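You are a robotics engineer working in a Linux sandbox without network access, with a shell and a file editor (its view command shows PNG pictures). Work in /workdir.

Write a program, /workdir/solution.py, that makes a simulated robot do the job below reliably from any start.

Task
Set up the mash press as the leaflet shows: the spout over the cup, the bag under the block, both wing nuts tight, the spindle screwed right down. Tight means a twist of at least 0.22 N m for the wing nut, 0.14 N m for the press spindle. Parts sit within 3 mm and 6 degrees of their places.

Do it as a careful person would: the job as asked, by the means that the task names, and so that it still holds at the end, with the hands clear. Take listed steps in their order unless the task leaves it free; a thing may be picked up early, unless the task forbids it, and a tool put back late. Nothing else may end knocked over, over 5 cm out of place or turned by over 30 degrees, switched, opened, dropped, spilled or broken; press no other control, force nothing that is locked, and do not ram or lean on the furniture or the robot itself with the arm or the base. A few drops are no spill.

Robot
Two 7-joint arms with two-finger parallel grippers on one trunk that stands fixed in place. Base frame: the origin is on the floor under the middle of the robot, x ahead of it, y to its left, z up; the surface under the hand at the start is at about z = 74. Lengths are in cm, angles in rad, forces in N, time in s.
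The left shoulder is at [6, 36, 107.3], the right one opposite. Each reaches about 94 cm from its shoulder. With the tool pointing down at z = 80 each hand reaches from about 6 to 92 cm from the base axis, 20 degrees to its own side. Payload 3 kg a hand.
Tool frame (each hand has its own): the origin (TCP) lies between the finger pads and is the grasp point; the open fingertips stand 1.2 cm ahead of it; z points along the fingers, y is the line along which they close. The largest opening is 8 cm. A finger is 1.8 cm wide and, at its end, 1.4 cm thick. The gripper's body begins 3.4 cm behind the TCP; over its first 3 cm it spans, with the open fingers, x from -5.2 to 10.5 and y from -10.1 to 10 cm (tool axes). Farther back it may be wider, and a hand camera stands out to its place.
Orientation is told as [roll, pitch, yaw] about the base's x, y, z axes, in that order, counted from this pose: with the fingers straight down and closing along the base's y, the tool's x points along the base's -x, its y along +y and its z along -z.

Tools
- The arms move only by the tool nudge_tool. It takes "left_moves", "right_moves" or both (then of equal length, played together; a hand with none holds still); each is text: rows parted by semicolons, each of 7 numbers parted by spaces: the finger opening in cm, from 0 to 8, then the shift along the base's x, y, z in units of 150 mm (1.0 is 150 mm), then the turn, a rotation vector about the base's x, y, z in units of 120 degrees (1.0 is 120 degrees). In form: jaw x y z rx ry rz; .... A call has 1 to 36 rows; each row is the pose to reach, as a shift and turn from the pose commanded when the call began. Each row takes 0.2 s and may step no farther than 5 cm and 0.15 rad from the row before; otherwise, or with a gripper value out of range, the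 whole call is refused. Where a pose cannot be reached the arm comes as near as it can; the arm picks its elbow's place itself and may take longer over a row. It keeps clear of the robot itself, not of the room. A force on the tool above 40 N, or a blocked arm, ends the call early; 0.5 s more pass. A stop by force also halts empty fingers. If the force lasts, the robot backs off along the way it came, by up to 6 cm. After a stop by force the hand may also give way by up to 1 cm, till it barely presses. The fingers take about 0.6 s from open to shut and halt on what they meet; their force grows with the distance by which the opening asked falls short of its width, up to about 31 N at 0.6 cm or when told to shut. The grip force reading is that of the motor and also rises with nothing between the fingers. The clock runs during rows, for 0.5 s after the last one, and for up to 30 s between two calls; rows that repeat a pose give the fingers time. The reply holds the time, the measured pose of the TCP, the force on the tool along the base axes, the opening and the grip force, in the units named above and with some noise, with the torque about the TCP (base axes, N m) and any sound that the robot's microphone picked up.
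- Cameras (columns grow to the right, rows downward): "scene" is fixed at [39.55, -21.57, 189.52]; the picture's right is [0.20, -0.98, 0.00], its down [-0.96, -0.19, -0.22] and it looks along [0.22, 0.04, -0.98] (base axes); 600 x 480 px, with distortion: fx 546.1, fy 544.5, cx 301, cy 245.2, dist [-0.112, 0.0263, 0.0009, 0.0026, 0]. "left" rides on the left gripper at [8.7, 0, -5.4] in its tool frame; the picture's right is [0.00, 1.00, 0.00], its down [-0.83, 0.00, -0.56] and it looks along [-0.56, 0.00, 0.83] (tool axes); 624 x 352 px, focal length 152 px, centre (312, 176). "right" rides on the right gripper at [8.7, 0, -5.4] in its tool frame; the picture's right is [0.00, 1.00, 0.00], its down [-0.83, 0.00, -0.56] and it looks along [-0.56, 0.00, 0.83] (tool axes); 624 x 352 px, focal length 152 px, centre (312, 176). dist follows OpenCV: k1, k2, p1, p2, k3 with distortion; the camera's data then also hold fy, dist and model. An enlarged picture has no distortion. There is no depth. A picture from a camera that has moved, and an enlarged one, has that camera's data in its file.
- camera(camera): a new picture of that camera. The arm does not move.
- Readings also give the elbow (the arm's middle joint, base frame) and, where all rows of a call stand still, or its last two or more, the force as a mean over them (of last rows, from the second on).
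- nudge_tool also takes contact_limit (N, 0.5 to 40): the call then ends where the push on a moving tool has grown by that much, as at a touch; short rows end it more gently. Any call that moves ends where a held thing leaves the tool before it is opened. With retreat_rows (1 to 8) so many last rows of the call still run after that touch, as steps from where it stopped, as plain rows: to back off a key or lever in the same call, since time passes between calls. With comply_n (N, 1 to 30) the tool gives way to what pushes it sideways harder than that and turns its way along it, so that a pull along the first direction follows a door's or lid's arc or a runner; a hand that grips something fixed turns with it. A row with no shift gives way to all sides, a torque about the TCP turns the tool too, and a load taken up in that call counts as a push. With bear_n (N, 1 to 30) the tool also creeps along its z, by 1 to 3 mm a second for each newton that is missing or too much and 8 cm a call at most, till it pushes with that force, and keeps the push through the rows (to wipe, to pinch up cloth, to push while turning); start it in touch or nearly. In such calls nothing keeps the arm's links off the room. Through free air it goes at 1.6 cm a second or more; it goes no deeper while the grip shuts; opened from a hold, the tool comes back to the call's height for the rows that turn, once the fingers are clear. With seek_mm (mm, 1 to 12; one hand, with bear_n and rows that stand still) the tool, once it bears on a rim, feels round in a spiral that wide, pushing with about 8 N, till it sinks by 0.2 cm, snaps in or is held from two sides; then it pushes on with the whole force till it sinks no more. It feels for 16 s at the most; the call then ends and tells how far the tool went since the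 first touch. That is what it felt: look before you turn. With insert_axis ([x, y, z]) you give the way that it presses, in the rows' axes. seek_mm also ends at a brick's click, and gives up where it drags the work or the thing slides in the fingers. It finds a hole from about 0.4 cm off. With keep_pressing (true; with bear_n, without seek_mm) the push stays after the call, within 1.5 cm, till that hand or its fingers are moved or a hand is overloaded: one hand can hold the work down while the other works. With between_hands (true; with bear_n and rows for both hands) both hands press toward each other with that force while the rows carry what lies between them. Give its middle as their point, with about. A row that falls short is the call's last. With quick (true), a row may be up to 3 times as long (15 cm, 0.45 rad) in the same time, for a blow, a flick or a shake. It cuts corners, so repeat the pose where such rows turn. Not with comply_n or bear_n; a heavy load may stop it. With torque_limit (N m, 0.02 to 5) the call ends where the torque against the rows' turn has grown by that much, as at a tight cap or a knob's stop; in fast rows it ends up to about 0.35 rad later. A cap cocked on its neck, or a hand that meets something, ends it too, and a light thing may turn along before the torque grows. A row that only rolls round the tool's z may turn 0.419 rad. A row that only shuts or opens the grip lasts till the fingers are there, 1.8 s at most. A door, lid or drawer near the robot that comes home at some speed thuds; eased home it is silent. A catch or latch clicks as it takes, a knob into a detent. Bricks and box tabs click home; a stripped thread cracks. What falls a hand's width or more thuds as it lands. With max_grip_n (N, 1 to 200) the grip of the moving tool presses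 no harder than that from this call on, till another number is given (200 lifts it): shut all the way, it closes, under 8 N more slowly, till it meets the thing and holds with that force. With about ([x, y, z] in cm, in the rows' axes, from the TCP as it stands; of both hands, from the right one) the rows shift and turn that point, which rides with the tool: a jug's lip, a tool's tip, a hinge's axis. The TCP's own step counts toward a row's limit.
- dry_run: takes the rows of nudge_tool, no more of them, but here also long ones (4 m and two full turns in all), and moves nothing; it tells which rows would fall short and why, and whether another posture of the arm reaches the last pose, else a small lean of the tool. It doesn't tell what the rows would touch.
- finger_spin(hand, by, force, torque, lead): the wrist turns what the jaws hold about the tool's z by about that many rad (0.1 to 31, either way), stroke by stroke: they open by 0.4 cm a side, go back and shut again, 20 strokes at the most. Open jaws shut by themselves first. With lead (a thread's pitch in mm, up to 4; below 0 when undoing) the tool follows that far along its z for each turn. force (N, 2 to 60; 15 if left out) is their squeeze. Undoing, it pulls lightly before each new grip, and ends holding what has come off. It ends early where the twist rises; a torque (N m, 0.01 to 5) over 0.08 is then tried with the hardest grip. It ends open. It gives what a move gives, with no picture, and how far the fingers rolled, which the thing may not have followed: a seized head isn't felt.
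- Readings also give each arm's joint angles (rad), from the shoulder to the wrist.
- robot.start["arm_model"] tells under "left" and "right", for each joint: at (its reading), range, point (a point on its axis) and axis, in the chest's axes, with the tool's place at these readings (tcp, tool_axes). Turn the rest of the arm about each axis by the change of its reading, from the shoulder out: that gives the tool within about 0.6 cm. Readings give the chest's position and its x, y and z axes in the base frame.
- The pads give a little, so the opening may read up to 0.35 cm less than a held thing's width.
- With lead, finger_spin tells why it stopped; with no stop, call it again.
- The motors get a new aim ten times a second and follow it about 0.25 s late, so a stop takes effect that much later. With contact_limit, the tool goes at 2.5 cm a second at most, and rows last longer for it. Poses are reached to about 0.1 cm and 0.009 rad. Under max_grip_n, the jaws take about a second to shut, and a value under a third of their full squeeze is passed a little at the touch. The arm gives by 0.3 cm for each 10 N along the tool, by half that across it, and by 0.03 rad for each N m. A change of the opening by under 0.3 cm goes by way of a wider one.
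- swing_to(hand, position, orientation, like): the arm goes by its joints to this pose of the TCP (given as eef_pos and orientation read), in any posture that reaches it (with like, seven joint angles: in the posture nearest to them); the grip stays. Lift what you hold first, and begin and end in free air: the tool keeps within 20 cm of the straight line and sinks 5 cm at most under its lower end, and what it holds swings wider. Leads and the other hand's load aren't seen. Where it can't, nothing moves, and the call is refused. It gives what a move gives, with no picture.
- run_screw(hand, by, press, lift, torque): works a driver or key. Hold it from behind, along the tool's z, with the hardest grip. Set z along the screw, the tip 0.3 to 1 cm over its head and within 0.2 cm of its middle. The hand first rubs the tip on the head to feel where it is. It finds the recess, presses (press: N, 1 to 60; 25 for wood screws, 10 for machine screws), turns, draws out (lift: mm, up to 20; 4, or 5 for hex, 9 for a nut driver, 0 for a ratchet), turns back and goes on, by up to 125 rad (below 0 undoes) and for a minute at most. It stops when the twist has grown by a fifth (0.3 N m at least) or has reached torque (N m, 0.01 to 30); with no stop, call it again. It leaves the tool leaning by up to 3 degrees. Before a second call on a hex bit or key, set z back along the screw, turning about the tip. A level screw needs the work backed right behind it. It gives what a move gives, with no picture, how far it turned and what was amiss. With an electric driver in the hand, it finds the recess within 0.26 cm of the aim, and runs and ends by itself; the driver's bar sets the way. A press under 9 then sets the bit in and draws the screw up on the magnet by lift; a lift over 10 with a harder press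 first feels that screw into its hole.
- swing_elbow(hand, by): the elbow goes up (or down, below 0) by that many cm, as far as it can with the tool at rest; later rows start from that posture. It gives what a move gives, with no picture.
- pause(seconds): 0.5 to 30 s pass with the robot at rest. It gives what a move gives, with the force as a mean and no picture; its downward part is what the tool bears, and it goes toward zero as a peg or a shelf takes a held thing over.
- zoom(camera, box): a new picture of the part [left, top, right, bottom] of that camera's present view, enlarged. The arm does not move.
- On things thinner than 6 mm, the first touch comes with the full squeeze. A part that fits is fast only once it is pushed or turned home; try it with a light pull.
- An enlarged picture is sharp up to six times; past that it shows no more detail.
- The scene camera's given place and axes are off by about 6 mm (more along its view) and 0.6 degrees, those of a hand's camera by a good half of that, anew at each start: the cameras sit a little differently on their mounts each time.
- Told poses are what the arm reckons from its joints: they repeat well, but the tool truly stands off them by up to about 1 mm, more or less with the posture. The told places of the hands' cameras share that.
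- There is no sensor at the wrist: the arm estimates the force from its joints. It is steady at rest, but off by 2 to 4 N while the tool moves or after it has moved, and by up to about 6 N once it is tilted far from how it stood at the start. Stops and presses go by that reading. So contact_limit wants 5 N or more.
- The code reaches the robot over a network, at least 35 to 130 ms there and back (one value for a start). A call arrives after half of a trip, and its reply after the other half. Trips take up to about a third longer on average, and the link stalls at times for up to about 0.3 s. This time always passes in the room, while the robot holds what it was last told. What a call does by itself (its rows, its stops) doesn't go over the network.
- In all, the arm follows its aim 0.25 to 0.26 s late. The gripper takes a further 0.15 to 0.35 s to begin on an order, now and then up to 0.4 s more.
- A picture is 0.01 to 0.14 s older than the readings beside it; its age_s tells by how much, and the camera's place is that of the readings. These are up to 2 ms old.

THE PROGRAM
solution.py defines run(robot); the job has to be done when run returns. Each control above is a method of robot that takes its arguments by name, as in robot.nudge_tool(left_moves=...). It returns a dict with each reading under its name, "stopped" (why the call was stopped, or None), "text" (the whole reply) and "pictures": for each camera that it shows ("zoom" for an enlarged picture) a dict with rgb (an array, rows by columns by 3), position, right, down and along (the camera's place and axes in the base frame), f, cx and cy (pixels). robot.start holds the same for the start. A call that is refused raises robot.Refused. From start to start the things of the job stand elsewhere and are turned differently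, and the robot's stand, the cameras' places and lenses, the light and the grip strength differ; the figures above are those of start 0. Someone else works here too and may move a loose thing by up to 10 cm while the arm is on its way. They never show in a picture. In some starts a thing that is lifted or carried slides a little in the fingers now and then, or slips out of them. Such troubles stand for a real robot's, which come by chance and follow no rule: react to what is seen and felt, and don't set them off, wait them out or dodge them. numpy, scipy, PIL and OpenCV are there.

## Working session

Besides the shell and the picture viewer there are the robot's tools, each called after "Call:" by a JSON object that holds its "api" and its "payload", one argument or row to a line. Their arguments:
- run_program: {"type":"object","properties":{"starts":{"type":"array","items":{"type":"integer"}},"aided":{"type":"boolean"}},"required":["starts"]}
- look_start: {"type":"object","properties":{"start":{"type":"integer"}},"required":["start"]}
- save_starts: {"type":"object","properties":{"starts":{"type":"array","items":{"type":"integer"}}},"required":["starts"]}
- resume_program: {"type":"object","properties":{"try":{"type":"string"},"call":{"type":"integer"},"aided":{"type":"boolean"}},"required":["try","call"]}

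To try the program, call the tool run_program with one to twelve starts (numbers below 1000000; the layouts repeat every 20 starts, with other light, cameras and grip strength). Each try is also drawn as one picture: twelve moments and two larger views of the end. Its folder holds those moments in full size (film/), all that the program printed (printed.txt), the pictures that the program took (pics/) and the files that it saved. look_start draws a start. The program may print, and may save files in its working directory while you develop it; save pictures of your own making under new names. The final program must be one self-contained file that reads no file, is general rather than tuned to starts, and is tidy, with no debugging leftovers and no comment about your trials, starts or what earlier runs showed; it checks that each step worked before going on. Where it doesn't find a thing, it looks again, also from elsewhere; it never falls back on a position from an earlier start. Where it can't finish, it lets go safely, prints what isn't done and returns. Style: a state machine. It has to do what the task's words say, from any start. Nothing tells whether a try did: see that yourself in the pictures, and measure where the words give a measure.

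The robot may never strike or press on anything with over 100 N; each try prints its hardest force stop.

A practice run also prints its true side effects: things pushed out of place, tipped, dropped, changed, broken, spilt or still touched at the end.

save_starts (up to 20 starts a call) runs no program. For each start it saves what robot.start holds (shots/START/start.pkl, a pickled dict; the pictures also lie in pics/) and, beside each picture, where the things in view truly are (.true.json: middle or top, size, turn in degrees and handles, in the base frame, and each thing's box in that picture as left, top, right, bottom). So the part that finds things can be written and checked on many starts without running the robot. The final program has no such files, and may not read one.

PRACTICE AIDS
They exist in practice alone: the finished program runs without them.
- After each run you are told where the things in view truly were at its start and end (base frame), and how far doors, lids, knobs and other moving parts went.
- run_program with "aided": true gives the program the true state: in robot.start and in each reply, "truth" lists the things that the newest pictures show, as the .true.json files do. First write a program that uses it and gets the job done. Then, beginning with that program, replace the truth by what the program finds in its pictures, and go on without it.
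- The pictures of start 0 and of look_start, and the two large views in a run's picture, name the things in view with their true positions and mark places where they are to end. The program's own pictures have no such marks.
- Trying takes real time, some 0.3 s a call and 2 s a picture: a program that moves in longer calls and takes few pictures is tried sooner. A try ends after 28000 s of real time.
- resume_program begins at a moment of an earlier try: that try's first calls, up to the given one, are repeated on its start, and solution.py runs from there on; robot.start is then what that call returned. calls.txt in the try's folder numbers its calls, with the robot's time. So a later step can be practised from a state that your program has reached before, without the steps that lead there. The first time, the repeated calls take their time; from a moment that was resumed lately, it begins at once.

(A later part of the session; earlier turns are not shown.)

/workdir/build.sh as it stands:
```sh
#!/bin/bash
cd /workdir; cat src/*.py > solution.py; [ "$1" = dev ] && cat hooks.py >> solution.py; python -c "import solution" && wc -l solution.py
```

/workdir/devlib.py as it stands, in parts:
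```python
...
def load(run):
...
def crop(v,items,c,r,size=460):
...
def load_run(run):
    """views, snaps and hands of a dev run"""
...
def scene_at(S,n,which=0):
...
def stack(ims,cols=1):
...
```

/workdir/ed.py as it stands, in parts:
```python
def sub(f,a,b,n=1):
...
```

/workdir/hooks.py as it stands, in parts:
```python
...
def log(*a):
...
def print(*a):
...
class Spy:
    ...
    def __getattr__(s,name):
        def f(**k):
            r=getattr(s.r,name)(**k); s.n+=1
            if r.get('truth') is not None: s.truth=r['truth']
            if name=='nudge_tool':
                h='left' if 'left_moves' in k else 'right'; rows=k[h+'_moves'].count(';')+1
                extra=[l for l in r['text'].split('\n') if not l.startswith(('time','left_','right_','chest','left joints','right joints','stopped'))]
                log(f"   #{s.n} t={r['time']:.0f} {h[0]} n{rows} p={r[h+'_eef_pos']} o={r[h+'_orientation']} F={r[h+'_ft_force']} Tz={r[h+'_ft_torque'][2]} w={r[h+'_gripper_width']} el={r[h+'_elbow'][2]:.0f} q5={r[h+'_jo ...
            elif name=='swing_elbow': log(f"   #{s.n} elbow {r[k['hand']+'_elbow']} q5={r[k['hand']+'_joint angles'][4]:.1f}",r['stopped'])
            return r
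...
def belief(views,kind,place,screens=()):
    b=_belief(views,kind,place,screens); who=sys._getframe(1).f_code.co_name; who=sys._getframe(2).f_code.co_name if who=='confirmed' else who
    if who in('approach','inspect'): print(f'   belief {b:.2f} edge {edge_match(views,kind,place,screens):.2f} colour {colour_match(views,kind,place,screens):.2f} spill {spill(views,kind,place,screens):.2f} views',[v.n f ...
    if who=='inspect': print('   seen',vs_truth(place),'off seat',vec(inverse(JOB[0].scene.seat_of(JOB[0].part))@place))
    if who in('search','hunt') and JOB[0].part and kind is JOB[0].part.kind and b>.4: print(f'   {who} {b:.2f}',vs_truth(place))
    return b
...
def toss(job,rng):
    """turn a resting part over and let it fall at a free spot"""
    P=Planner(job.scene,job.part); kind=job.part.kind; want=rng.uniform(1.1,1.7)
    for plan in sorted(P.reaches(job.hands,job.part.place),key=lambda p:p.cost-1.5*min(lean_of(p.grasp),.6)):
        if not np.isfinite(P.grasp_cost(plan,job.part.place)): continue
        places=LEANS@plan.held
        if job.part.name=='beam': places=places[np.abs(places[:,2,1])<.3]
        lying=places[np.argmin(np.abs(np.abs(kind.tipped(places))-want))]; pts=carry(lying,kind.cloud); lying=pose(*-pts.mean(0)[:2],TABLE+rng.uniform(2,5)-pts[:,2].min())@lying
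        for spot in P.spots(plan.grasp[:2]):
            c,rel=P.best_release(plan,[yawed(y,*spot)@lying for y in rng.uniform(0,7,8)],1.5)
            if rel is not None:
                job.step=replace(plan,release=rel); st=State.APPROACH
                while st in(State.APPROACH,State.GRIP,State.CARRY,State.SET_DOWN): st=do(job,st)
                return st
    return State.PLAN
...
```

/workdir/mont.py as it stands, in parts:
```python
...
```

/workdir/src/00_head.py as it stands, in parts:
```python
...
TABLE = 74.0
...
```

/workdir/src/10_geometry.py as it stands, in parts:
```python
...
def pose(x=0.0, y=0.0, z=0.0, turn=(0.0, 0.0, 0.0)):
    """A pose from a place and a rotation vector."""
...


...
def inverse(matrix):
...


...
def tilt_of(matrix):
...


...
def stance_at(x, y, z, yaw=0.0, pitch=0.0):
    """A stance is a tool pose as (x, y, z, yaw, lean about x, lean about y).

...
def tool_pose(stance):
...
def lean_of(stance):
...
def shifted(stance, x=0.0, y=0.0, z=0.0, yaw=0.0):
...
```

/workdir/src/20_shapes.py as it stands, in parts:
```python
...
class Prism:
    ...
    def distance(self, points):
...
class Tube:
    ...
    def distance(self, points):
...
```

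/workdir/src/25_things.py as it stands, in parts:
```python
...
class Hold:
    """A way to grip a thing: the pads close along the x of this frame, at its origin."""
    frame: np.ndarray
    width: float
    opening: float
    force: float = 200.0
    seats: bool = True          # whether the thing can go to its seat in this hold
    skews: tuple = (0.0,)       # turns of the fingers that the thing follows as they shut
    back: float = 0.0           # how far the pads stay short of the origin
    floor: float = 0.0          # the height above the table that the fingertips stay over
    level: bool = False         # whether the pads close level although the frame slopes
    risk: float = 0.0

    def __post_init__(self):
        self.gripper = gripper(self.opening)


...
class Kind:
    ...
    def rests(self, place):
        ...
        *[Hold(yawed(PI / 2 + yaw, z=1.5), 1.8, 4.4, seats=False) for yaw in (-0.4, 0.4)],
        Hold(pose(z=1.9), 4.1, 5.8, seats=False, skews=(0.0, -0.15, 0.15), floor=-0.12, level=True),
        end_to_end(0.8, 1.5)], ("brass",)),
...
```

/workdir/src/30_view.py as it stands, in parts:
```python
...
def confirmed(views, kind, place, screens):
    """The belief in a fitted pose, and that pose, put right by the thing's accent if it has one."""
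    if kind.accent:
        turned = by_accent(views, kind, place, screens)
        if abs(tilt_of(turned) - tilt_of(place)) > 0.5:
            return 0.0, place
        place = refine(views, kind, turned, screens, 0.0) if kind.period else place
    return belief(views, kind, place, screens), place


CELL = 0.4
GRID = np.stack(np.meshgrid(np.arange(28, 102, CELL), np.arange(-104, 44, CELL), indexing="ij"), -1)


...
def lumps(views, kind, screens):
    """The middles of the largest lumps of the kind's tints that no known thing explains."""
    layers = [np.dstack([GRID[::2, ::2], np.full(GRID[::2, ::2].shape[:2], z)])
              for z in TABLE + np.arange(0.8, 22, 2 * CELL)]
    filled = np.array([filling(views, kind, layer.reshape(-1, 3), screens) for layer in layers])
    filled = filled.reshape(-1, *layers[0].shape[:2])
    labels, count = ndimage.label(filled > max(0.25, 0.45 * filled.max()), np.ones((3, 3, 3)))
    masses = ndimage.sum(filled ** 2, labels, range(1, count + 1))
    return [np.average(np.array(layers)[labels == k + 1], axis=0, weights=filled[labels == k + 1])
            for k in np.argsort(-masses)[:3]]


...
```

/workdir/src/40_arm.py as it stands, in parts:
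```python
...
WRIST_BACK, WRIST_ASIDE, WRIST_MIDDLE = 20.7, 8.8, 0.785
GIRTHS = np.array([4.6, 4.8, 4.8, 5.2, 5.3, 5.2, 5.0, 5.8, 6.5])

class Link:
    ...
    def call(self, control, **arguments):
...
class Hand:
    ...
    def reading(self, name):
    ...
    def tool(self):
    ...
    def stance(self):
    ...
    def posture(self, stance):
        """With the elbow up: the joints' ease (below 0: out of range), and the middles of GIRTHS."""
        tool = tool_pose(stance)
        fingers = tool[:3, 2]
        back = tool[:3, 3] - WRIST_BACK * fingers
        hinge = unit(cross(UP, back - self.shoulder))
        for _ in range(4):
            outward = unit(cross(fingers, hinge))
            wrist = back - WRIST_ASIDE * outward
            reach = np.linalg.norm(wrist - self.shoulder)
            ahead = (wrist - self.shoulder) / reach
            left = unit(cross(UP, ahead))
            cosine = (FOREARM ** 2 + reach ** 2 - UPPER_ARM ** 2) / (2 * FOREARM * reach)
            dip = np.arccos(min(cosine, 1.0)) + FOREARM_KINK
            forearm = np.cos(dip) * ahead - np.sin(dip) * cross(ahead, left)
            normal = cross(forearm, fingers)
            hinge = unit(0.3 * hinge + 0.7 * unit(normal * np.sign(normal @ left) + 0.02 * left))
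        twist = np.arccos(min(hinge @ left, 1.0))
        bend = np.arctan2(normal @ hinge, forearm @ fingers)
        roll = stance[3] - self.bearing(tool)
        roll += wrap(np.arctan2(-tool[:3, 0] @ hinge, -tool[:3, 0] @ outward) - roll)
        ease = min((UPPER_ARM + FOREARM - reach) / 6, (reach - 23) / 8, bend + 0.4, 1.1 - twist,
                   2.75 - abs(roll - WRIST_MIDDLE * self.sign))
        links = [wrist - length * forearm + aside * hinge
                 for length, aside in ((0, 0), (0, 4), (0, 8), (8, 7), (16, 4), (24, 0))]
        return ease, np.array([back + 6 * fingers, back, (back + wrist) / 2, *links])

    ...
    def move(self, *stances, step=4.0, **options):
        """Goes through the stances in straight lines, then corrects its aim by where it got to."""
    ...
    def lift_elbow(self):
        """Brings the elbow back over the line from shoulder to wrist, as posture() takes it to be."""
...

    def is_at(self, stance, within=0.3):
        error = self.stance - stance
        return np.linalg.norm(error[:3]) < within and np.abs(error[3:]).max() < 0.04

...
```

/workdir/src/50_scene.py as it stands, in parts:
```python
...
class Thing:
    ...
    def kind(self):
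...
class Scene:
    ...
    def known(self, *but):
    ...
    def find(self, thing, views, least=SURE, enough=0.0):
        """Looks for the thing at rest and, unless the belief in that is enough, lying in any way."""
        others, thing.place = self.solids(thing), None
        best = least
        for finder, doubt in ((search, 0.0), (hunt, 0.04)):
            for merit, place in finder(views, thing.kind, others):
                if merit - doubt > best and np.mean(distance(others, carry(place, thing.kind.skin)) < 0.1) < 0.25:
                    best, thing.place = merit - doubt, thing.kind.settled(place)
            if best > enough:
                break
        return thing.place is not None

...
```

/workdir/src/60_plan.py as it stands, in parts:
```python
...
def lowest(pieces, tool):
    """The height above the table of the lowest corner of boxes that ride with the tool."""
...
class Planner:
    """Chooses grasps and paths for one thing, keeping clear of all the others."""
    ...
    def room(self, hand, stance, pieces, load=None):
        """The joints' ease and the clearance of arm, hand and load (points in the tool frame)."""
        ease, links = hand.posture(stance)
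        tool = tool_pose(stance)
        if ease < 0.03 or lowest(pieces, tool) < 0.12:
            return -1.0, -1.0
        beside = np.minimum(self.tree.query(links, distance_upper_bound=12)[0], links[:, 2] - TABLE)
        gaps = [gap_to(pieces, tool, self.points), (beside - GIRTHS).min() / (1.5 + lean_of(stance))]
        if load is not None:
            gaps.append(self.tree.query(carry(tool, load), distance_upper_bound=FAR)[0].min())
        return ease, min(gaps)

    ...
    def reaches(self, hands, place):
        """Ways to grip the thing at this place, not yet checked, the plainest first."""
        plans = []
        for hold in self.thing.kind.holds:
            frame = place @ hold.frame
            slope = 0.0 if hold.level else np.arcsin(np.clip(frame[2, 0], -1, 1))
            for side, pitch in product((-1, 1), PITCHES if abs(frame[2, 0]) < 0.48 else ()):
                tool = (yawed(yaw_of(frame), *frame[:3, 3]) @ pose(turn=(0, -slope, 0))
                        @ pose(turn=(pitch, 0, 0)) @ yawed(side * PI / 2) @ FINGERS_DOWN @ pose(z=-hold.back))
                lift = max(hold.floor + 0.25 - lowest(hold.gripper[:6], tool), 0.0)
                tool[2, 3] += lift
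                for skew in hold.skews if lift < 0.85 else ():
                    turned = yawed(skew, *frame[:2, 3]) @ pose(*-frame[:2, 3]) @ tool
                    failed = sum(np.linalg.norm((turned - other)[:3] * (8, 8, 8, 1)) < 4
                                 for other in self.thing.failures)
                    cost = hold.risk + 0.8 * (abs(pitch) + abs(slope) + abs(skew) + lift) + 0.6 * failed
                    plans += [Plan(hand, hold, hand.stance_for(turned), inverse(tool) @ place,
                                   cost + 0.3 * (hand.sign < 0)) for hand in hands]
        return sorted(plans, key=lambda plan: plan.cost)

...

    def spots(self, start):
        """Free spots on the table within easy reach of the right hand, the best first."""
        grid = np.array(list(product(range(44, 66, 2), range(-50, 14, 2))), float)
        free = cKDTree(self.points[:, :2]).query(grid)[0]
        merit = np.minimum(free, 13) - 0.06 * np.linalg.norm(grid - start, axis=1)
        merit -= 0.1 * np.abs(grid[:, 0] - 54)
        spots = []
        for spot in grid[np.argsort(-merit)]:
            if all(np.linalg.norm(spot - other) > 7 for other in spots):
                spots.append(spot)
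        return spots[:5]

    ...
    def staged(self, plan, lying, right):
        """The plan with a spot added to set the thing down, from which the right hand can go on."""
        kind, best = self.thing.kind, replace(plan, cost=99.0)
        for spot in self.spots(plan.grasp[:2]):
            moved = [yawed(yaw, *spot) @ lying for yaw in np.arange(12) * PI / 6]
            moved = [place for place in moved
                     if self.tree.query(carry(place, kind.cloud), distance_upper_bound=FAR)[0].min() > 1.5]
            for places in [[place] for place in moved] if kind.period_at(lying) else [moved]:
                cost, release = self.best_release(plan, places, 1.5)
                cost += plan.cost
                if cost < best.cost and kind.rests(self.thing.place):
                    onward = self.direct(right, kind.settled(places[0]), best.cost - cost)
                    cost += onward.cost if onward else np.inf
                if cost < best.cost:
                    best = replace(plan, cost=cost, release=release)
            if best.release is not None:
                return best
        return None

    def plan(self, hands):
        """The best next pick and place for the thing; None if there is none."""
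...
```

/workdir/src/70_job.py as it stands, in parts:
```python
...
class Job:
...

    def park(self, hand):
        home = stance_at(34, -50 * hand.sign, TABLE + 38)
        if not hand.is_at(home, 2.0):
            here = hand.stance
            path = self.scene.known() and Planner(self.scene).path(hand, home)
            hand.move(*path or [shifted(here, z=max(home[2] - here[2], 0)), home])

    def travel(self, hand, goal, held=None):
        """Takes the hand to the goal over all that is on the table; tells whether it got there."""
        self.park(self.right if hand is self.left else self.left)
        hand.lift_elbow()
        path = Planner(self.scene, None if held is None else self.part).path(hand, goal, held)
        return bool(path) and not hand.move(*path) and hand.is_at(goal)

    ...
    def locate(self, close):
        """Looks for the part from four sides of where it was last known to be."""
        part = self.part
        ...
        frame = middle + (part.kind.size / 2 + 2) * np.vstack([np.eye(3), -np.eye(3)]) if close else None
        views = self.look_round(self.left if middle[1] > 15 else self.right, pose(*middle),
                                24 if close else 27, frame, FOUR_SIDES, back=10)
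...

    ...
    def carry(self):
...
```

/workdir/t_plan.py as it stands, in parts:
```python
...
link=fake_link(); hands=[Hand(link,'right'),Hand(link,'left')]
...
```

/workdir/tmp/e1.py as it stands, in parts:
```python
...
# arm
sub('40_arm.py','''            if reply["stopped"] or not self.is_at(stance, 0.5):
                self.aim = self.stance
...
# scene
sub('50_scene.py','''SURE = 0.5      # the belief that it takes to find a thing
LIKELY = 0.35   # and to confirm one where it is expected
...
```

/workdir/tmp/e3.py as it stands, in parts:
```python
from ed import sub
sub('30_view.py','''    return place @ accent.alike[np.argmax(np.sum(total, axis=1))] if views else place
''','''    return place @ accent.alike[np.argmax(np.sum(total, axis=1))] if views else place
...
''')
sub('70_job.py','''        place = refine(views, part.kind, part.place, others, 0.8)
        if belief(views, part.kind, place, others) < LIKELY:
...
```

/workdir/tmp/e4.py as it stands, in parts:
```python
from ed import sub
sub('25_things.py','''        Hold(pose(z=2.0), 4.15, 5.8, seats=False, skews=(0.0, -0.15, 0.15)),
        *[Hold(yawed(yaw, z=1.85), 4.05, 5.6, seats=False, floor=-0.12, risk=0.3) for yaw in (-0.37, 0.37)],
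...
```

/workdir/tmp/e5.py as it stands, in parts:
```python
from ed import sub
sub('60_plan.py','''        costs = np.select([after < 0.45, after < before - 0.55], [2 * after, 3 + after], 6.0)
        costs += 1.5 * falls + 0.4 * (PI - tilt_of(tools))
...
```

Call:
{"api": "run_program", "payload": {
  "starts": [0],
  "aided": true
}}

```text
start 0: the program ran to its end; ended at 57 s after 15 calls; force stops 0; side effects: none; picture: runs/044_start0/film.png
truly, at the start (base frame, cm): drip cup middle [55.3, -14.2, 75.8], turned -124.0 degrees; drip pan middle [48.5, 3.6, 75.0], turned -102.0 degrees; perforated barrel middle [73.6, 9.4, 77.3], turned -120.0 degrees; cassava mash bag middle [86.4, 17.8, 76.6], turned -116.0 degrees; pressing block middle [80.3, -33.4, 75.8], turned -52.0 degrees; cross beam middle [56.5, -31.0, 75.4], turned -66.0 degrees; wing nut middle [69.5, -30.9, 75.2], turned -88.0 degrees; wing nut middle [64.6, -44.7, 75.2], turned 72.0 degrees; press spindle middle [92.8, -42.0, 75.5], turned 46.0 degrees
truly, at the end (base frame, cm): drip cup middle [55.3, -14.2, 75.8], turned -124.0 degrees; drip pan middle [48.5, 3.6, 75.0], turned -102.0 degrees; perforated barrel middle [73.6, 9.4, 77.3], turned -120.0 degrees; cassava mash bag middle [86.4, 17.8, 76.6], turned -116.0 degrees; pressing block middle [80.3, -33.4, 75.8], turned -52.0 degrees; cross beam middle [56.5, -31.0, 75.4], turned -66.0 degrees; wing nut middle [69.5, -30.9, 75.2], turned -88.0 degrees; wing nut middle [64.6, -44.7, 75.2], turned 72.0 degrees; press spindle middle [92.8, -42.0, 75.5], turned 46.0 degrees; spindle holder middle [78.1, -43.5, 75.8], turned -90.0 degrees; new millstone middle [64.6, -57.5, 76.5], turned -80.0 degrees
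neutral t=1.6 [ 55.96 -36.   111.97  -0.    -0.     0.  ] [-0.01 -0.18  0.01  2.14  0.    1.18 -0.  ] [  8.6  -35.92 139.91] None []
wound t=6.6 [ 55.99 -35.98 112.03  -0.    -0.    -0.  ] [ 2.53  0.21 -2.57  2.14  0.12  1.18 -0.09] [  8.6  -32.41 139.59] None []
far t=10.3 [ 78.01 -10.05 104.97  -0.     0.     0.  ] [ 0.73  0.96 -0.83  0.87  0.65  1.53  0.13] [ 31.71 -21.2  121.01] None []
back t=13.0 [ 56.01 -36.01 112.01  -0.     0.     0.  ] [ 1.94  0.41 -2.07  2.12  0.38  1.25 -0.29] [  9.59 -25.18 137.89] None []
unwound t=17.6 [ 56.01 -35.97 112.    -0.    -0.     0.  ] [ 0.01 -0.18 -0.01  2.14 -0.    1.18  0.  ] [  8.61 -36.1  139.9 ] None []
wound t=22.7 [ 56.04 -36.   112.    -0.     0.     0.  ] [ 2.52  0.21 -2.57  2.14  0.12  1.19 -0.09] [  8.81 -32.5  139.6 ] None []
park t=24.9 [ 33.92 -49.97 111.98   0.     0.    -0.  ] [ 1.98  0.94 -2.6   2.62  0.44  1.41 -0.9 ] [  1.3  -14.68 131.59] None []
unwound from park t=30.1 [ 56.02 -36.06 112.02  -0.     0.    -0.  ] [ 0.04 -0.18 -0.04  2.14 -0.01  1.18  0.  ] [  8.59 -36.2  139.9 ] None []
wound t=35.1 [ 56.02 -36.   112.01   0.     0.    -0.  ] [-2.52  0.21  2.56  2.14 -0.13  1.18  0.1 ] [  8.71 -39.7  139.6 ] None []
far t=37.7 [ 77.99 -10.   104.91   0.    -0.     0.  ] [-2.42 -0.94  2.34  0.89  0.62  1.51  0.14] [ 31.49 -21.2  121.31] None []
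back t=40.5 [ 55.97 -35.97 112.03   0.     0.     0.  ] [-1.94  0.41  2.07  2.13 -0.37  1.24  0.29] [  9.51 -46.9  137.9 ] None []
unwound t=44.6 [ 55.95 -35.95 112.     0.     0.    -0.  ] [-0.   -0.18  0.    2.15  0.    1.17 -0.01] [  8.52 -36.   139.89] None []
wound t=49.7 [ 56.01 -36.05 112.02  -0.    -0.    -0.  ] [-2.53  0.21  2.57  2.14 -0.12  1.18  0.1 ] [  8.59 -39.6  139.69] None []
park t=51.9 [ 33.97 -49.97 111.99   0.     0.    -0.  ] [-2.51  1.2   2.38  2.58 -0.7   1.62  0.25] [-12.8  -56.58 124.29] None []
unwound from park t=56.9 [ 55.95 -35.96 112.05  -0.     0.     0.  ] [-0.01 -0.18  0.01  2.14  0.    1.18 -0.  ] [  8.59 -35.91 139.89] None []
```

```bash
cd /workdir && cat > t_nut.py <<'E'
from devlib import *
ims=[]
for run,ns in (('043_start20',None),('043_start21',None),('043_start22',None),('043_start23',None),('043_start25',None)):
    V,S,H=load_run(run)
    for a,b in zip(S,S[1:]):
        if a['state']=='GRIP' and a['part'] in(6,7):
            sc,s=scene_at([a],a['n']); p=sc.parts[a['part']].place
            if tilt_of(p)>.5:
                t=tool_pose(a['step']['grasp']); h=inverse(t)@p
                print(run,a['n'],'tilt %.0f slope %.0f'%(np.degrees(tilt_of(p)),np.degrees(np.arcsin(p[2,0]))),'hold',a['step']['hold'],'lean %.2f'%lean_of(a['step']['grasp']),'tips in tool',carry(h,np.array([[2.1,0,1.7],[-2.1,0,1.7]])).ravel(),'->',b['state'])
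                ims.append(crop(V[a['n']],[('nut',p)],carry(p,np.array([0,0,1.2])),3.2,300))
stack(ims,5).save('tmp/a.png')
E
python3 t_nut.py; sed -n '/#163 \|#164 t/,/#168 /p' runs/043_start23/log.txt | cut -c1-200;  sed -n '/#90 t/,/#94 /p' runs/043_start25/log.txt | cut -c1-200
```

```text
043_start20 217 tilt 89 slope 16 hold 3 lean 0.30 tips in tool [-0.22 -2.02 -0.03  0.12  2.02  1.06] -> SEARCH
043_start22 106 tilt 90 slope 16 hold 3 lean 0.15 tips in tool [-0.22  2.02 -0.13 -0.05 -2.02  0.99] -> CARRY
043_start23 131 tilt 124 slope 1 hold 3 lean 0.00 tips in tool [-0.48 -2.05  0.69  0.15  2.1   0.75] -> CARRY
043_start23 163 tilt 90 slope 16 hold 3 lean 0.30 tips in tool [ 0.09  2.03 -0.05 -0.15 -1.97  1.21] -> SEARCH
043_start23 188 tilt 90 slope -15 hold 3 lean 0.15 tips in tool [-0.05 -2.02  1.03 -0.21  2.02 -0.08] -> CARRY
043_start25 63 tilt 123 slope 0 hold 3 lean 0.00 tips in tool [ 0.15  2.1   0.73 -0.48 -2.05  0.74] -> CARRY
043_start25 89 tilt 90 slope 15 hold 3 lean 0.30 tips in tool [ 0.1   2.03 -0.03 -0.15 -1.97  1.21] -> SEARCH
043_start25 113 tilt 89 slope 15 hold 3 lean 0.30 tips in tool [-0.18  2.03  0.08  0.15 -2.02  1.15] -> SEARCH
043_start25 205 tilt 122 slope -1 hold 3 lean 0.00 tips in tool [-0.17 -2.1   0.75 -0.17  2.1   0.71] -> CARRY
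043_start25 232 tilt 90 slope -15 hold 3 lean 0.30 tips in tool [ 0.43  2.04  1.03 -0.47 -1.98  0.18] -> SEARCH
   #164 t=417 r n3 p=[48.92, -50.19, 78.06] o=[0.002, -0.302, 0.133] F=[-0.3, -1.5, 0.9] Tz=0.14 w=5.82 el=133 q5=-0.4 
   #165 t=419 r n10 p=[48.89, -50.25, 75.54] o=[0.002, -0.302, 0.133] F=[0.3, -0.4, 1.4] Tz=0.03 w=5.82 el=131 q5=-0.2 
   #166 t=421 r n1 p=[48.89, -50.25, 75.55] o=[0.002, -0.302, 0.138] F=[-0.2, -1.1, 1.4] Tz=0.07 w=0.99 el=131 q5=-0.2 
   #167 t=422 r n1 p=[48.89, -50.25, 75.54] o=[0.002, -0.302, 0.138] F=[-0.2, -0.9, 1.2] Tz=0.07 w=5.82 el=131 q5=-0.2 
   #168 t=423 r n3 p=[48.96, -50.18, 81.57] o=[0.0, -0.297, 0.138] F=[0.2, -1.0, 1.1] Tz=-0.09 w=5.82 el=135 q5=-0.1 
   #90 t=228 r n3 p=[43.71, 7.16, 78.0] o=[0.003, -0.3, 1.02] F=[1.6, 0.6, 3.4] Tz=0.08 w=5.81 el=130 q5=0.6 
   #91 t=231 r n10 p=[43.8, 7.16, 75.58] o=[0.003, -0.3, 1.02] F=[-0.5, 0.4, 4.8] Tz=-0.03 w=5.81 el=128 q5=0.6 
   #92 t=232 r n1 p=[43.8, 7.16, 75.58] o=[0.003, -0.3, 1.02] F=[0.2, 1.1, 3.9] Tz=-0.05 w=0.97 el=128 q5=0.6 
   #93 t=234 r n1 p=[43.76, 7.16, 75.57] o=[0.003, -0.3, 1.02] F=[-0.9, 1.3, 3.6] Tz=-0.18 w=5.77 el=128 q5=0.6 
   #94 t=235 r n3 p=[43.71, 7.21, 81.58] o=[0.003, -0.3, 1.02] F=[0.1, 0.4, 2.5] Tz=-0.11 w=5.77 el=132 q5=0.6 
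```

```bash
cd /workdir && cat > tmp/e50.py <<'E'
from ed import sub
# other arm
sub('40_arm.py','''                   2.75 - abs(roll - WRIST_MIDDLE * self.sign))''','''                   2.75 - abs(roll - WRIST_MIDDLE * self.sign), (ACROSS - self.sign * stance[1]) / 6)''')
sub('40_arm.py','''GIRTHS = np''','''ACROSS = 24.0           # how far a hand may go over to the side where the other one is parked
GIRTHS = np''')
sub('60_plan.py','''    def spots(self, start):
        """Free spots on the table within easy reach of the right hand, the best first."""
        grid = np.array(list(product(range(44, 66, 2), range(-50, 14, 2))), float)
''','''    def spots(self, hand, start):
        """Free spots on the table within easy reach of this and the right hand, the best first."""
        grid = np.array(list(product(range(44, 66, 2), range(-50 if hand.sign > 0 else -20, 14, 2))), float)
''')
sub('60_plan.py','self.spots(plan.grasp[:2])','self.spots(plan.hand, plan.grasp[:2])')
# unwinding
sub('40_arm.py','''    def is_at(self''','''    def unwind(self):
        """Turns the shoulder back to the middle of its range; the upper arm is to stand upright."""
        self.link.call("swing_to", hand=self.side, position=self.reading("eef_pos").tolist(),
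                       orientation=self.reading("orientation").tolist(), like=[0, 0, 0, 2.1, 0, 1.2, 0])
        self.aim = self.stance

    def is_at(self''')
sub('70_job.py','''    def park(self, hand):
        home = stance_at(34, -50 * hand.sign, TABLE + 38)
        if not hand.is_at(home, 2.0):
            here = hand.stance
            path = self.scene.known() and Planner(self.scene).path(hand, home)
            hand.move(*path or [shifted(here, z=max(home[2] - here[2], 0)), home])
''','''    def withdraw(self, hand, x, y):
        """Takes the empty hand to a place high over its own side."""
        goal = stance_at(x, -y * hand.sign, TABLE + 38)
        if not hand.is_at(goal, 2.0):
            here = hand.stance
            path = self.scene.known() and Planner(self.scene).path(hand, goal)
            hand.move(*path or [shifted(here, z=max(goal[2] - here[2], 0)), goal])

    def untwist(self, hand):
        """A shoulder that has wound up is brought back before it meets the end of its range."""
        if abs(hand.reading("joint angles")[0]) > 1.9:
            self.withdraw(hand, 56, 36)
            hand.unwind()

    def park(self, hand):
        self.untwist(hand)
        self.withdraw(hand, 34, 50)
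''')
sub('70_job.py','''        self.park(self.right if hand is self.left else self.left)
        hand.lift_elbow()''','''        self.park(self.right if hand is self.left else self.left)
        if held is None:
            self.untwist(hand)
        hand.lift_elbow()''')
sub('70_job.py','self.left if middle[1] > 15 else','self.left if middle[1] > 8 else')
# accent
sub('30_view.py','''    if kind.accent:
        turned = by_accent''','''    if kind.accent and kind.rests(place):
        turned = by_accent''')
# nut
sub('25_things.py','''    level: bool = False         # whether the pads close level although the frame slopes
''','''    by_tips: bool = False       # whether it lies so low that the pads' corners take it, closing level
''')
sub('25_things.py','Hold(pose(z=1.9), 4.1, 5.8, seats=False, skews=(0.0, -0.15, 0.15), floor=-0.12, level=True)','Hold(pose(z=1.8), 4.1, 5.8, seats=False, skews=(0.0, -0.15, 0.15), floor=-0.2, by_tips=True)')
sub('60_plan.py','0.0 if hold.level else','0.0 if hold.by_tips else')
sub('60_plan.py','''                tool[2, 3] += lift
                for skew in hold.skews if lift < 0.85 else ():''','''                tool[2, 3] += lift
                tool[:2, 3] += hold.by_tips * np.clip(2 * tool[2, 0], -0.28, 0.28) * tool[:2, 0]
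                for skew in hold.skews if lift < (1.05 if hold.by_tips else 0.85) else ():''')
sub('60_plan.py','lowest(pieces, tool) < 0.12:','lowest(pieces, tool) < 0.03:')
# area
sub('30_view.py','''    layers = [np.dstack([GRID[::2, ::2], np.full(GRID[::2, ::2].shape[:2], z)])
              for z in TABLE + np.arange(0.8, 22, 2 * CELL)]''','''    grid = GRID[:, GRID[0, :, 1] > MILL_SIDE][::2, ::2]
    layers = [np.dstack([grid, np.full(grid.shape[:2], z)]) for z in TABLE + np.arange(0.8, 22, 2 * CELL)]''')
sub('30_view.py','''CELL = 0.4
''','''CELL = 0.4
MILL_SIDE = -66.0       # the y beyond which the table holds only the mill and its parts
''')
sub('50_scene.py','''                if merit - doubt > best and np.mean(distance(others, carry(place, thing.kind.skin)) < 0.1) < 0.25:
''','''                overlap = np.mean(distance(others, carry(place, thing.kind.skin)) < 0.1)
                if merit - doubt > best and overlap < 0.25 and (thing.seat is None or place[1, 3] > MILL_SIDE):
''')
import re
h=open('hooks.py').read()
h=h.replace("P.spots(plan.grasp[:2])","P.spots(plan.hand,plan.grasp[:2])")
h=h.replace("""q5={r[h+'_joint angles'][4]:.1f}",(r['stopped']""","""q1={r[h+'_joint angles'][0]:.1f} q5={r[h+'_joint angles'][4]:.1f}",(r['stopped']""")
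h=h.replace("elif name=='swing_elbow': log(f\"   #{s.n} elbow","elif name in('swing_elbow','swing_to'): log(f\"   #{s.n} elbow {name}")
h=h.replace("and b>.4: print","and b>.47: print")
open('hooks.py','w').write(h)
E
PYTHONPATH=. python3 tmp/e50.py && echo '{}' > dev.json && ./build.sh dev && python3 - <<'E'
import json,glob
ys=[];xs=[]
for k in range(20):
    for f in glob.glob(f'/workdir/shots/{k}/**/*.true.json',recursive=True):
        d=json.load(open(f)); d=d if isinstance(d,list) else d.get('things',d)
        for t in d:
            if any(w in t['name'] for w in('drip','barrel','bag','block','beam','wing nut','press spindle')): xs.append(t['centre'][0]); ys.append(t['centre'][1])
print(min(xs),max(xs),min(ys),max(ys))
E
cat summ.py finals2.py | head -70; timeout 500 python3 -u t_plan.py "range(20)" 2>&1 | tail -22 | cut -c1-200
```

```text
1923 solution.py
40.0 93.8 -51.5 24.9
import sys,re,glob,pickle,numpy as np
for d in sorted(sum([glob.glob(f'/workdir/runs/{a}*') for a in sys.argv[1:]],[])):
    try: L=open(d+'/log.txt').read().split('\n')
    except Exception: continue
    out=[];st=None;prev=None;miss={};plans=[];errs=[]
    for i,l in enumerate(L):
        if l.startswith('=='):
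            w=l.split(); prev=st; st=(w[1],w[2]); at=w[-2]
            if st==prev and st[0]=='SEAT': miss[st[1]]=miss.get(st[1],0)+1
        elif l and not l.startswith(' '): out.append(f'[{at}] '+l)
        elif 'slid' in l:
            s=float(re.search(r'slid (\S+)',l)[1])
            if s>0.25: out.append(f"[{at}] {st[1]} slid {s} "+l[l.index('change'):].replace('  ',' '))
        elif l.startswith('   belief') and st[0] in('APPROACH','INSPECT'):
            b=float(l.split()[1])
            if .2<b<.45: out.append(f'[{at}] {st} belief {b}')
        elif l.startswith('   plan'): w=l.split(); plans.append(f"{st[1][:2]}{w[1][0].upper()}{w[3]}{'' if 'seats True' in l else '>'}")
        elif 'leant' in l or 'above 40' in l or 'blocked' in l: out.append(f'[{at}] '+l[-150:])
        elif 'STOP' in l or 'stopped in' in l:
            if st[0] not in('SEAT','SCREW','SET_DOWN') and 'left the tool' not in l: out.append(f'[{at}] {st} stop '+l[l.index('stopped'):][:90])
    print(d.split('/')[-1],' '.join(plans),'| misses',miss); [print('    ',o) for o in out]
import sys,glob,pickle,numpy as np
np.set_printoptions(precision=1,suppress=True,sign='+')
for d in sorted(sum([glob.glob(f'/workdir/runs/{a}*') for a in sys.argv[1:]],[])):
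    try: L=pickle.load(open(d+'/views.pkl','rb'))
    except Exception: continue
    H={}
    for l in L:
        for t in l['truth'] or []:
            h=H.setdefault(t['name'].split()[-1],[]); c=np.array(t['centre'])
            if not h or (h[-1]!=c).any(): h.append(c)
    if H['beam'][-1][2]<91: continue
    o=H['beam'][-1][:2]
    f=lambda n,lo,hi:' '.join(str(c[:2]-o+0.0) for c in H[n] if lo<c[2]<hi and np.hypot(*(c[:2]-o))<1.5)
    print(d.split('/')[-1],'barrel',f('barrel',82,82.4),'| bag held',f('bag',88,99),'in',f('bag',81.8,82.3),'| block',f('block',86.2,86.6))
    [ 49. -30.] spindle:r c1.2 h0 lean0.9 e0.74 g2.0 ->  yaw0.8 lean0.5 e0.60 g2.0 1s
layout 14
    [66. 13.] pan:r* c0.8 h4 lean0.0 e0.96 g2.0 -> (55,13) yaw3.1 lean0.0 e1.09 g2.0 11s
    [ 91. -44.] spindle:r c2.7 h0 lean0.6 e0.11 g0.5 ->  yaw2.0 lean0.8 e0.34 g1.7 4s
layout 15
    [84.  8.] bag:l* c1.6 h4 lean0.3 e0.50 g2.0 -> (54,8) yaw-2.4 lean0.3 e0.66 g2.0 5s
    [ 85. -42.] spindle:r* c1.9 h9 lean0.0 e0.12 g1.5 -> (54,-44) yaw2.0 lean0.0 e0.66 g2.0 4s
    [ 51. -38.] spindle:r c1.2 h0 lean0.9 e0.52 g1.4 ->  yaw0.6 lean0.5 e0.63 g2.0 1s
layout 16
    [ 92. -37.] spindle:r* c2.8 h13 lean0.3 e0.41 g1.9 -> (56,-42) yaw2.0 lean0.3 e0.42 g2.0 4s
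    [ 48. -45.] spindle:r c1.2 h0 lean0.9 e0.79 g1.3 ->  yaw0.8 lean0.5 e0.60 g2.0 0s
layout 17
    [ 63. -51.] nut:r c1.4 h0 lean0.3 e0.44 g0.7 ->  yaw0.8 lean0.3 e0.87 g0.8 1s
    [ 81. -55.] spindle:r* c2.0 h13 lean0.2 e0.62 g2.0 -> (56,-44) yaw-1.7 lean0.2 e0.49 g2.0 5s
    [ 47. -43.] spindle:r c1.2 h0 lean0.9 e1.06 g1.5 ->  yaw0.6 lean0.5 e0.63 g2.0 1s
layout 18
    [88. 15.] bag:l* c2.0 h6 lean0.4 e0.46 g2.0 -> (54,12) yaw-2.3 lean0.4 e0.52 g2.0 5s
    [ 97. -39.] spindle:r* c4.5 h2 lean0.4 e0.20 g0.8 -> (55,-44) yaw2.3 lean0.4 e0.33 g0.9 3s
    [ 50. -37.] spindle:r c1.3 h0 lean0.9 e0.63 g1.2 ->  yaw0.8 lean0.5 e0.59 g2.0 1s
layout 19
    [ 82. -41.] spindle:r* c2.5 h12 lean0.2 e0.61 g2.0 -> (56,-45) yaw2.1 lean0.2 e0.52 g2.0 5s
    [ 48. -49.] spindle:r c1.3 h0 lean0.7 e0.70 g1.8 ->  yaw0.4 lean0.6 e0.49 g2.0 0s
```

Call:
{"api": "run_program", "payload": {
  "starts": [42,45,31,35,36,32,37,39],
  "aided": true
}}

```text
start 42: the program ran to its end; ended at 846 s after 445 calls; force stops 0; side effects: none; picture: runs/045_start42/film.png
truly, at the start (base frame, cm): drip cup middle [49.6, -11.8, 75.8], turned 171.0 degrees; drip pan middle [59.7, 5.5, 75.0], turned 89.0 degrees; perforated barrel middle [78.6, -8.2, 77.3], turned 154.0 degrees; cassava mash bag middle [75.4, 2.8, 76.6], turned 70.0 degrees; pressing block middle [71.0, -37.4, 75.8], turned -77.0 degrees; cross beam middle [47.4, -42.4, 75.4], turned 126.0 degrees; wing nut middle [52.7, -27.9, 75.2], turned -92.0 degrees; wing nut middle [61.5, -38.9, 75.2], turned -110.0 degrees; press spindle middle [83.1, -49.0, 75.5], turned -161.0 degrees
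truly, at the end (base frame, cm): drip cup middle [57.0, -19.0, 76.4], turned 166.0 degrees; drip pan middle [65.4, -19.0, 79.5], turned -88.0 degrees; perforated barrel middle [67.1, -18.8, 82.2], turned 161.0 degrees; cassava mash bag middle [67.0, -18.8, 82.0], turned 81.0 degrees; pressing block middle [67.2, -18.8, 86.4], turned -18.0 degrees; cross beam middle [67.0, -18.9, 91.4], turned -90.0 degrees; wing nut middle [67.1, -11.2, 93.2], turned -174.0 degrees; wing nut middle [67.1, -26.8, 93.2], turned -177.0 degrees; press spindle middle [67.0, -18.9, 93.2], turned 124.0 degrees
nut: it slipped from the fingers
The press is set up.

start 45: the program ran to its end; ended at 829 s after 426 calls; force stops 0; side effects: none; picture: runs/045_start45/film.png
truly, at the start (base frame, cm): drip cup middle [51.6, -12.2, 75.8], turned -78.0 degrees; drip pan middle [61.0, 17.3, 75.0], turned 175.0 degrees; perforated barrel middle [69.1, 2.0, 77.3], turned 97.0 degrees; cassava mash bag middle [56.0, -2.6, 76.6], turned -26.0 degrees; pressing block middle [73.1, -39.3, 75.8], turned -79.0 degrees; cross beam middle [49.0, -39.8, 75.4], turned 154.0 degrees; wing nut middle [63.5, -39.5, 75.2], turned -146.0 degrees; wing nut middle [61.9, -51.0, 75.2], turned -37.0 degrees; press spindle middle [89.6, -49.5, 75.5], turned 30.0 degrees; new millstone middle [59.6, -62.5, 76.5], turned -80.0 degrees
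truly, at the end (base frame, cm): drip cup middle [57.0, -19.0, 76.4], turned -168.0 degrees; drip pan middle [65.4, -18.9, 79.5], turned -91.0 degrees; perforated barrel middle [67.1, -18.8, 82.2], turned 121.0 degrees; cassava mash bag middle [67.1, -18.9, 82.0], turned -41.0 degrees; pressing block middle [67.2, -18.7, 86.4], turned -50.0 degrees; cross beam middle [67.0, -19.0, 91.4], turned -90.0 degrees; wing nut middle [67.1, -26.8, 93.2], turned 179.0 degrees; wing nut middle [67.1, -11.2, 93.2], turned 7.0 degrees; press spindle middle [67.0, -19.0, 93.2], turned -135.0 degrees
barrel: could not grip it
The press is set up.

start 31: the program ran to its end; ended at 778 s after 413 calls; force stops 0; side effects: none; picture: runs/045_start31/film.png
truly, at the start (base frame, cm): drip cup middle [54.2, -6.3, 75.8], turned -33.0 degrees; drip pan middle [50.9, 13.8, 75.0], turned -28.0 degrees; perforated barrel middle [78.6, -12.0, 77.3], turned 28.0 degrees; cassava mash bag middle [67.0, 3.6, 76.6], turned -85.0 degrees; pressing block middle [79.1, -37.0, 75.8], turned -100.0 degrees; cross beam middle [48.3, -30.2, 75.4], turned -78.0 degrees; wing nut middle [69.4, -39.2, 75.2], turned 87.0 degrees; wing nut middle [55.7, -44.2, 75.2], turned -13.0 degrees; press spindle middle [83.6, -48.2, 75.5], turned 109.0 degrees
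truly, at the end (base frame, cm): drip cup middle [57.1, -19.0, 76.4], turned -112.0 degrees; drip pan middle [65.4, -19.0, 79.5], turned -92.0 degrees; perforated barrel middle [67.2, -19.0, 82.2], turned 42.0 degrees; cassava mash bag middle [67.0, -19.0, 82.0], turned -78.0 degrees; pressing block middle [67.2, -18.9, 86.4], turned -67.0 degrees; cross beam middle [67.1, -18.9, 91.4], turned -90.0 degrees; wing nut middle [67.1, -26.8, 93.2], turned 5.0 degrees; wing nut middle [67.1, -11.2, 93.2], turned 5.0 degrees; press spindle middle [67.1, -18.9, 93.2], turned 154.0 degrees
The press is set up.

start 35: the program ran to its end; ended at 866 s after 453 calls; force stops 0; side effects: none; picture: runs/045_start35/film.png
truly, at the start (base frame, cm): drip cup middle [48.7, -9.8, 75.8], turned -139.0 degrees; drip pan middle [61.2, 8.8, 75.0], turned 27.0 degrees; perforated barrel middle [78.7, -17.3, 77.3], turned 169.0 degrees; cassava mash bag middle [83.6, 8.1, 76.6], turned 95.0 degrees; pressing block middle [76.3, -38.6, 75.8], turned -135.0 degrees; cross beam middle [40.0, -44.9, 75.4], turned 127.0 degrees; wing nut middle [48.9, -31.2, 75.2], turned -153.0 degrees; wing nut middle [63.6, -42.3, 75.2], turned 173.0 degrees; press spindle middle [84.2, -47.5, 75.5], turned -7.0 degrees
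truly, at the end (base frame, cm): drip cup middle [57.1, -19.0, 76.4], turned 172.0 degrees; drip pan middle [65.3, -18.9, 79.5], turned -92.0 degrees; perforated barrel middle [67.1, -18.9, 82.2], turned -169.0 degrees; cassava mash bag middle [67.2, -18.9, 82.0], turned -30.0 degrees; pressing block middle [67.1, -18.8, 86.4], turned -79.0 degrees; cross beam middle [67.1, -19.0, 91.4], turned -90.0 degrees; wing nut middle [67.1, -11.2, 93.2], turned -177.0 degrees; wing nut middle [67.1, -26.8, 93.2], turned 171.0 degrees; press spindle middle [67.1, -19.0, 93.2], turned 124.0 degrees
The press is set up.

start 36: the program ran to its end; ended at 869 s after 435 calls; force stops 0; side effects: none; picture: runs/045_start36/film.png
truly, at the start (base frame, cm): drip cup middle [44.9, -11.9, 75.8], turned 172.0 degrees; drip pan middle [55.1, 15.6, 75.0], turned 22.0 degrees; perforated barrel middle [71.5, 7.4, 77.3], turned 146.0 degrees; cassava mash bag middle [73.3, 24.8, 76.6], turned -56.0 degrees; pressing block middle [77.9, -33.8, 75.8], turned -105.0 degrees; cross beam middle [56.3, -36.0, 75.4], turned -76.0 degrees; wing nut middle [54.5, -17.5, 75.2], turned -121.0 degrees; wing nut middle [64.2, -36.7, 75.2], turned 53.0 degrees; press spindle middle [88.9, -41.5, 75.5], turned -34.0 degrees
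truly, at the end (base frame, cm): drip cup middle [62.1, -14.0, 76.4], turned 123.0 degrees; drip pan middle [70.4, -14.1, 79.5], turned -91.0 degrees; perforated barrel middle [72.1, -14.0, 82.2], turned 145.0 degrees; cassava mash bag middle [72.0, -14.0, 82.0], turned -124.0 degrees; pressing block middle [72.2, -13.9, 86.4], turned -90.0 degrees; cross beam middle [72.1, -13.9, 91.4], turned -91.0 degrees; wing nut middle [72.1, -6.2, 93.2], turned 173.0 degrees; wing nut middle [72.1, -21.8, 93.2], turned -21.0 degrees; press spindle middle [72.1, -13.9, 93.2], turned 101.0 degrees
The press is set up.

start 32: the program ran to its end; ended at 1223 s after 647 calls; force stops 0; side effects: none; picture: runs/045_start32/film.png
truly, at the start (base frame, cm): drip cup middle [56.9, -8.4, 75.8], turned 42.0 degrees; drip pan middle [60.7, 6.6, 75.0], turned -24.0 degrees; perforated barrel middle [79.8, 11.8, 77.3], turned 61.0 degrees; cassava mash bag middle [69.4, 21.8, 76.6], turned -129.0 degrees; pressing block middle [83.4, -30.4, 75.8], turned -104.0 degrees; cross beam middle [42.7, -26.4, 75.4], turned 61.0 degrees; wing nut middle [69.4, -38.3, 75.2], turned 166.0 degrees; wing nut middle [68.5, -45.4, 75.2], turned 5.0 degrees; press spindle middle [93.5, -45.2, 75.5], turned -174.0 degrees
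truly, at the end (base frame, cm): drip cup middle [62.1, -14.0, 76.4], turned -51.0 degrees; drip pan middle [70.3, -13.9, 79.5], turned -92.0 degrees; perforated barrel middle [72.1, -13.9, 82.2], turned 48.0 degrees; cassava mash bag middle [72.0, -13.9, 82.0], turned -169.0 degrees; pressing block middle [72.1, -13.8, 86.4], turned -104.0 degrees; cross beam middle [72.1, -13.9, 91.4], turned 90.0 degrees; wing nut middle [72.1, -21.8, 93.2], turned 167.0 degrees; wing nut middle [72.1, -6.2, 93.2], turned -6.0 degrees; press spindle middle [72.1, -13.9, 93.2], turned 76.0 degrees
pan: it slipped from the fingers
pan: it sits askew
bag: it slipped from the fingers
beam: it slipped from the fingers
nut: it slipped from the fingers
spindle: it slipped from the fingers
The press is set up.

start 37: the program ran to its end; ended at 798 s after 432 calls; force stops 0; side effects: none; picture: runs/045_start37/film.png
truly, at the start (base frame, cm): drip cup middle [46.6, -11.2, 75.8], turned -166.0 degrees; drip pan middle [54.2, 6.3, 75.0], turned 82.0 degrees; perforated barrel middle [79.1, -14.5, 77.3], turned -178.0 degrees; cassava mash bag middle [73.2, 0.2, 76.6], turned -65.0 degrees; pressing block middle [77.8, -37.9, 75.8], turned -130.0 degrees; cross beam middle [45.0, -27.6, 75.4], turned 130.0 degrees; wing nut middle [59.1, -42.0, 75.2], turned -126.0 degrees; wing nut middle [63.4, -51.5, 75.2], turned 148.0 degrees; press spindle middle [81.3, -49.6, 75.5], turned 177.0 degrees; new millstone middle [59.6, -62.5, 76.5], turned -80.0 degrees; spindle holder middle [73.1, -48.5, 75.8], turned -90.0 degrees; thumb nut middle [53.1, -72.5, 74.8], turned 90.0 degrees
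truly, at the end (base frame, cm): drip cup middle [57.0, -19.0, 76.4], turned 165.0 degrees; drip pan middle [65.4, -18.9, 79.5], turned -89.0 degrees; perforated barrel middle [67.2, -19.0, 82.2], turned -156.0 degrees; cassava mash bag middle [67.1, -19.0, 82.0], turned -54.0 degrees; pressing block middle [67.2, -18.9, 86.4], turned -90.0 degrees; cross beam middle [67.0, -18.9, 91.4], turned -90.0 degrees; wing nut middle [67.1, -26.8, 93.2], turned 174.0 degrees; wing nut middle [67.1, -11.2, 93.2], turned -176.0 degrees; press spindle middle [67.0, -18.9, 93.2], turned 124.0 degrees
The press is set up.

start 39: the program ran to its end; ended at 957 s after 460 calls; force stops 0; side effects: none; picture: runs/045_start39/film.png
truly, at the start (base frame, cm): drip cup middle [55.1, -2.6, 75.8], turned -141.0 degrees; drip pan middle [52.0, 13.8, 75.0], turned -94.0 degrees; perforated barrel middle [82.4, -26.6, 77.3], turned 66.0 degrees; cassava mash bag middle [74.2, 18.8, 76.6], turned 143.0 degrees; pressing block middle [76.2, -38.9, 75.8], turned -44.0 degrees; cross beam middle [59.9, -40.2, 75.4], turned -92.0 degrees; wing nut middle [66.9, -34.8, 75.2], turned 82.0 degrees; wing nut middle [69.8, -48.6, 75.2], turned -92.0 degrees; press spindle middle [83.5, -45.5, 75.5], turned 21.0 degrees; new millstone middle [64.6, -62.5, 76.5], turned -80.0 degrees; spindle holder middle [78.1, -48.5, 75.8], turned -90.0 degrees; thumb nut middle [58.1, -72.5, 74.8], turned 90.0 degrees
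truly, at the end (base frame, cm): drip cup middle [62.0, -18.9, 76.4], turned 171.0 degrees; drip pan middle [70.4, -19.0, 79.5], turned -91.0 degrees; perforated barrel middle [72.1, -18.9, 82.2], turned 144.0 degrees; cassava mash bag middle [72.1, -18.9, 82.0], turned 105.0 degrees; pressing block middle [72.2, -18.9, 86.4], turned -11.0 degrees; cross beam middle [72.1, -19.0, 91.4], turned -90.0 degrees; wing nut middle [72.1, -26.8, 93.2], turned -2.0 degrees; wing nut middle [72.1, -11.2, 93.2], turned -169.0 degrees; press spindle middle [72.1, -19.0, 93.2], turned 124.0 degrees
nut: it is not where it was
nut: could not grip it
The press is set up.
```

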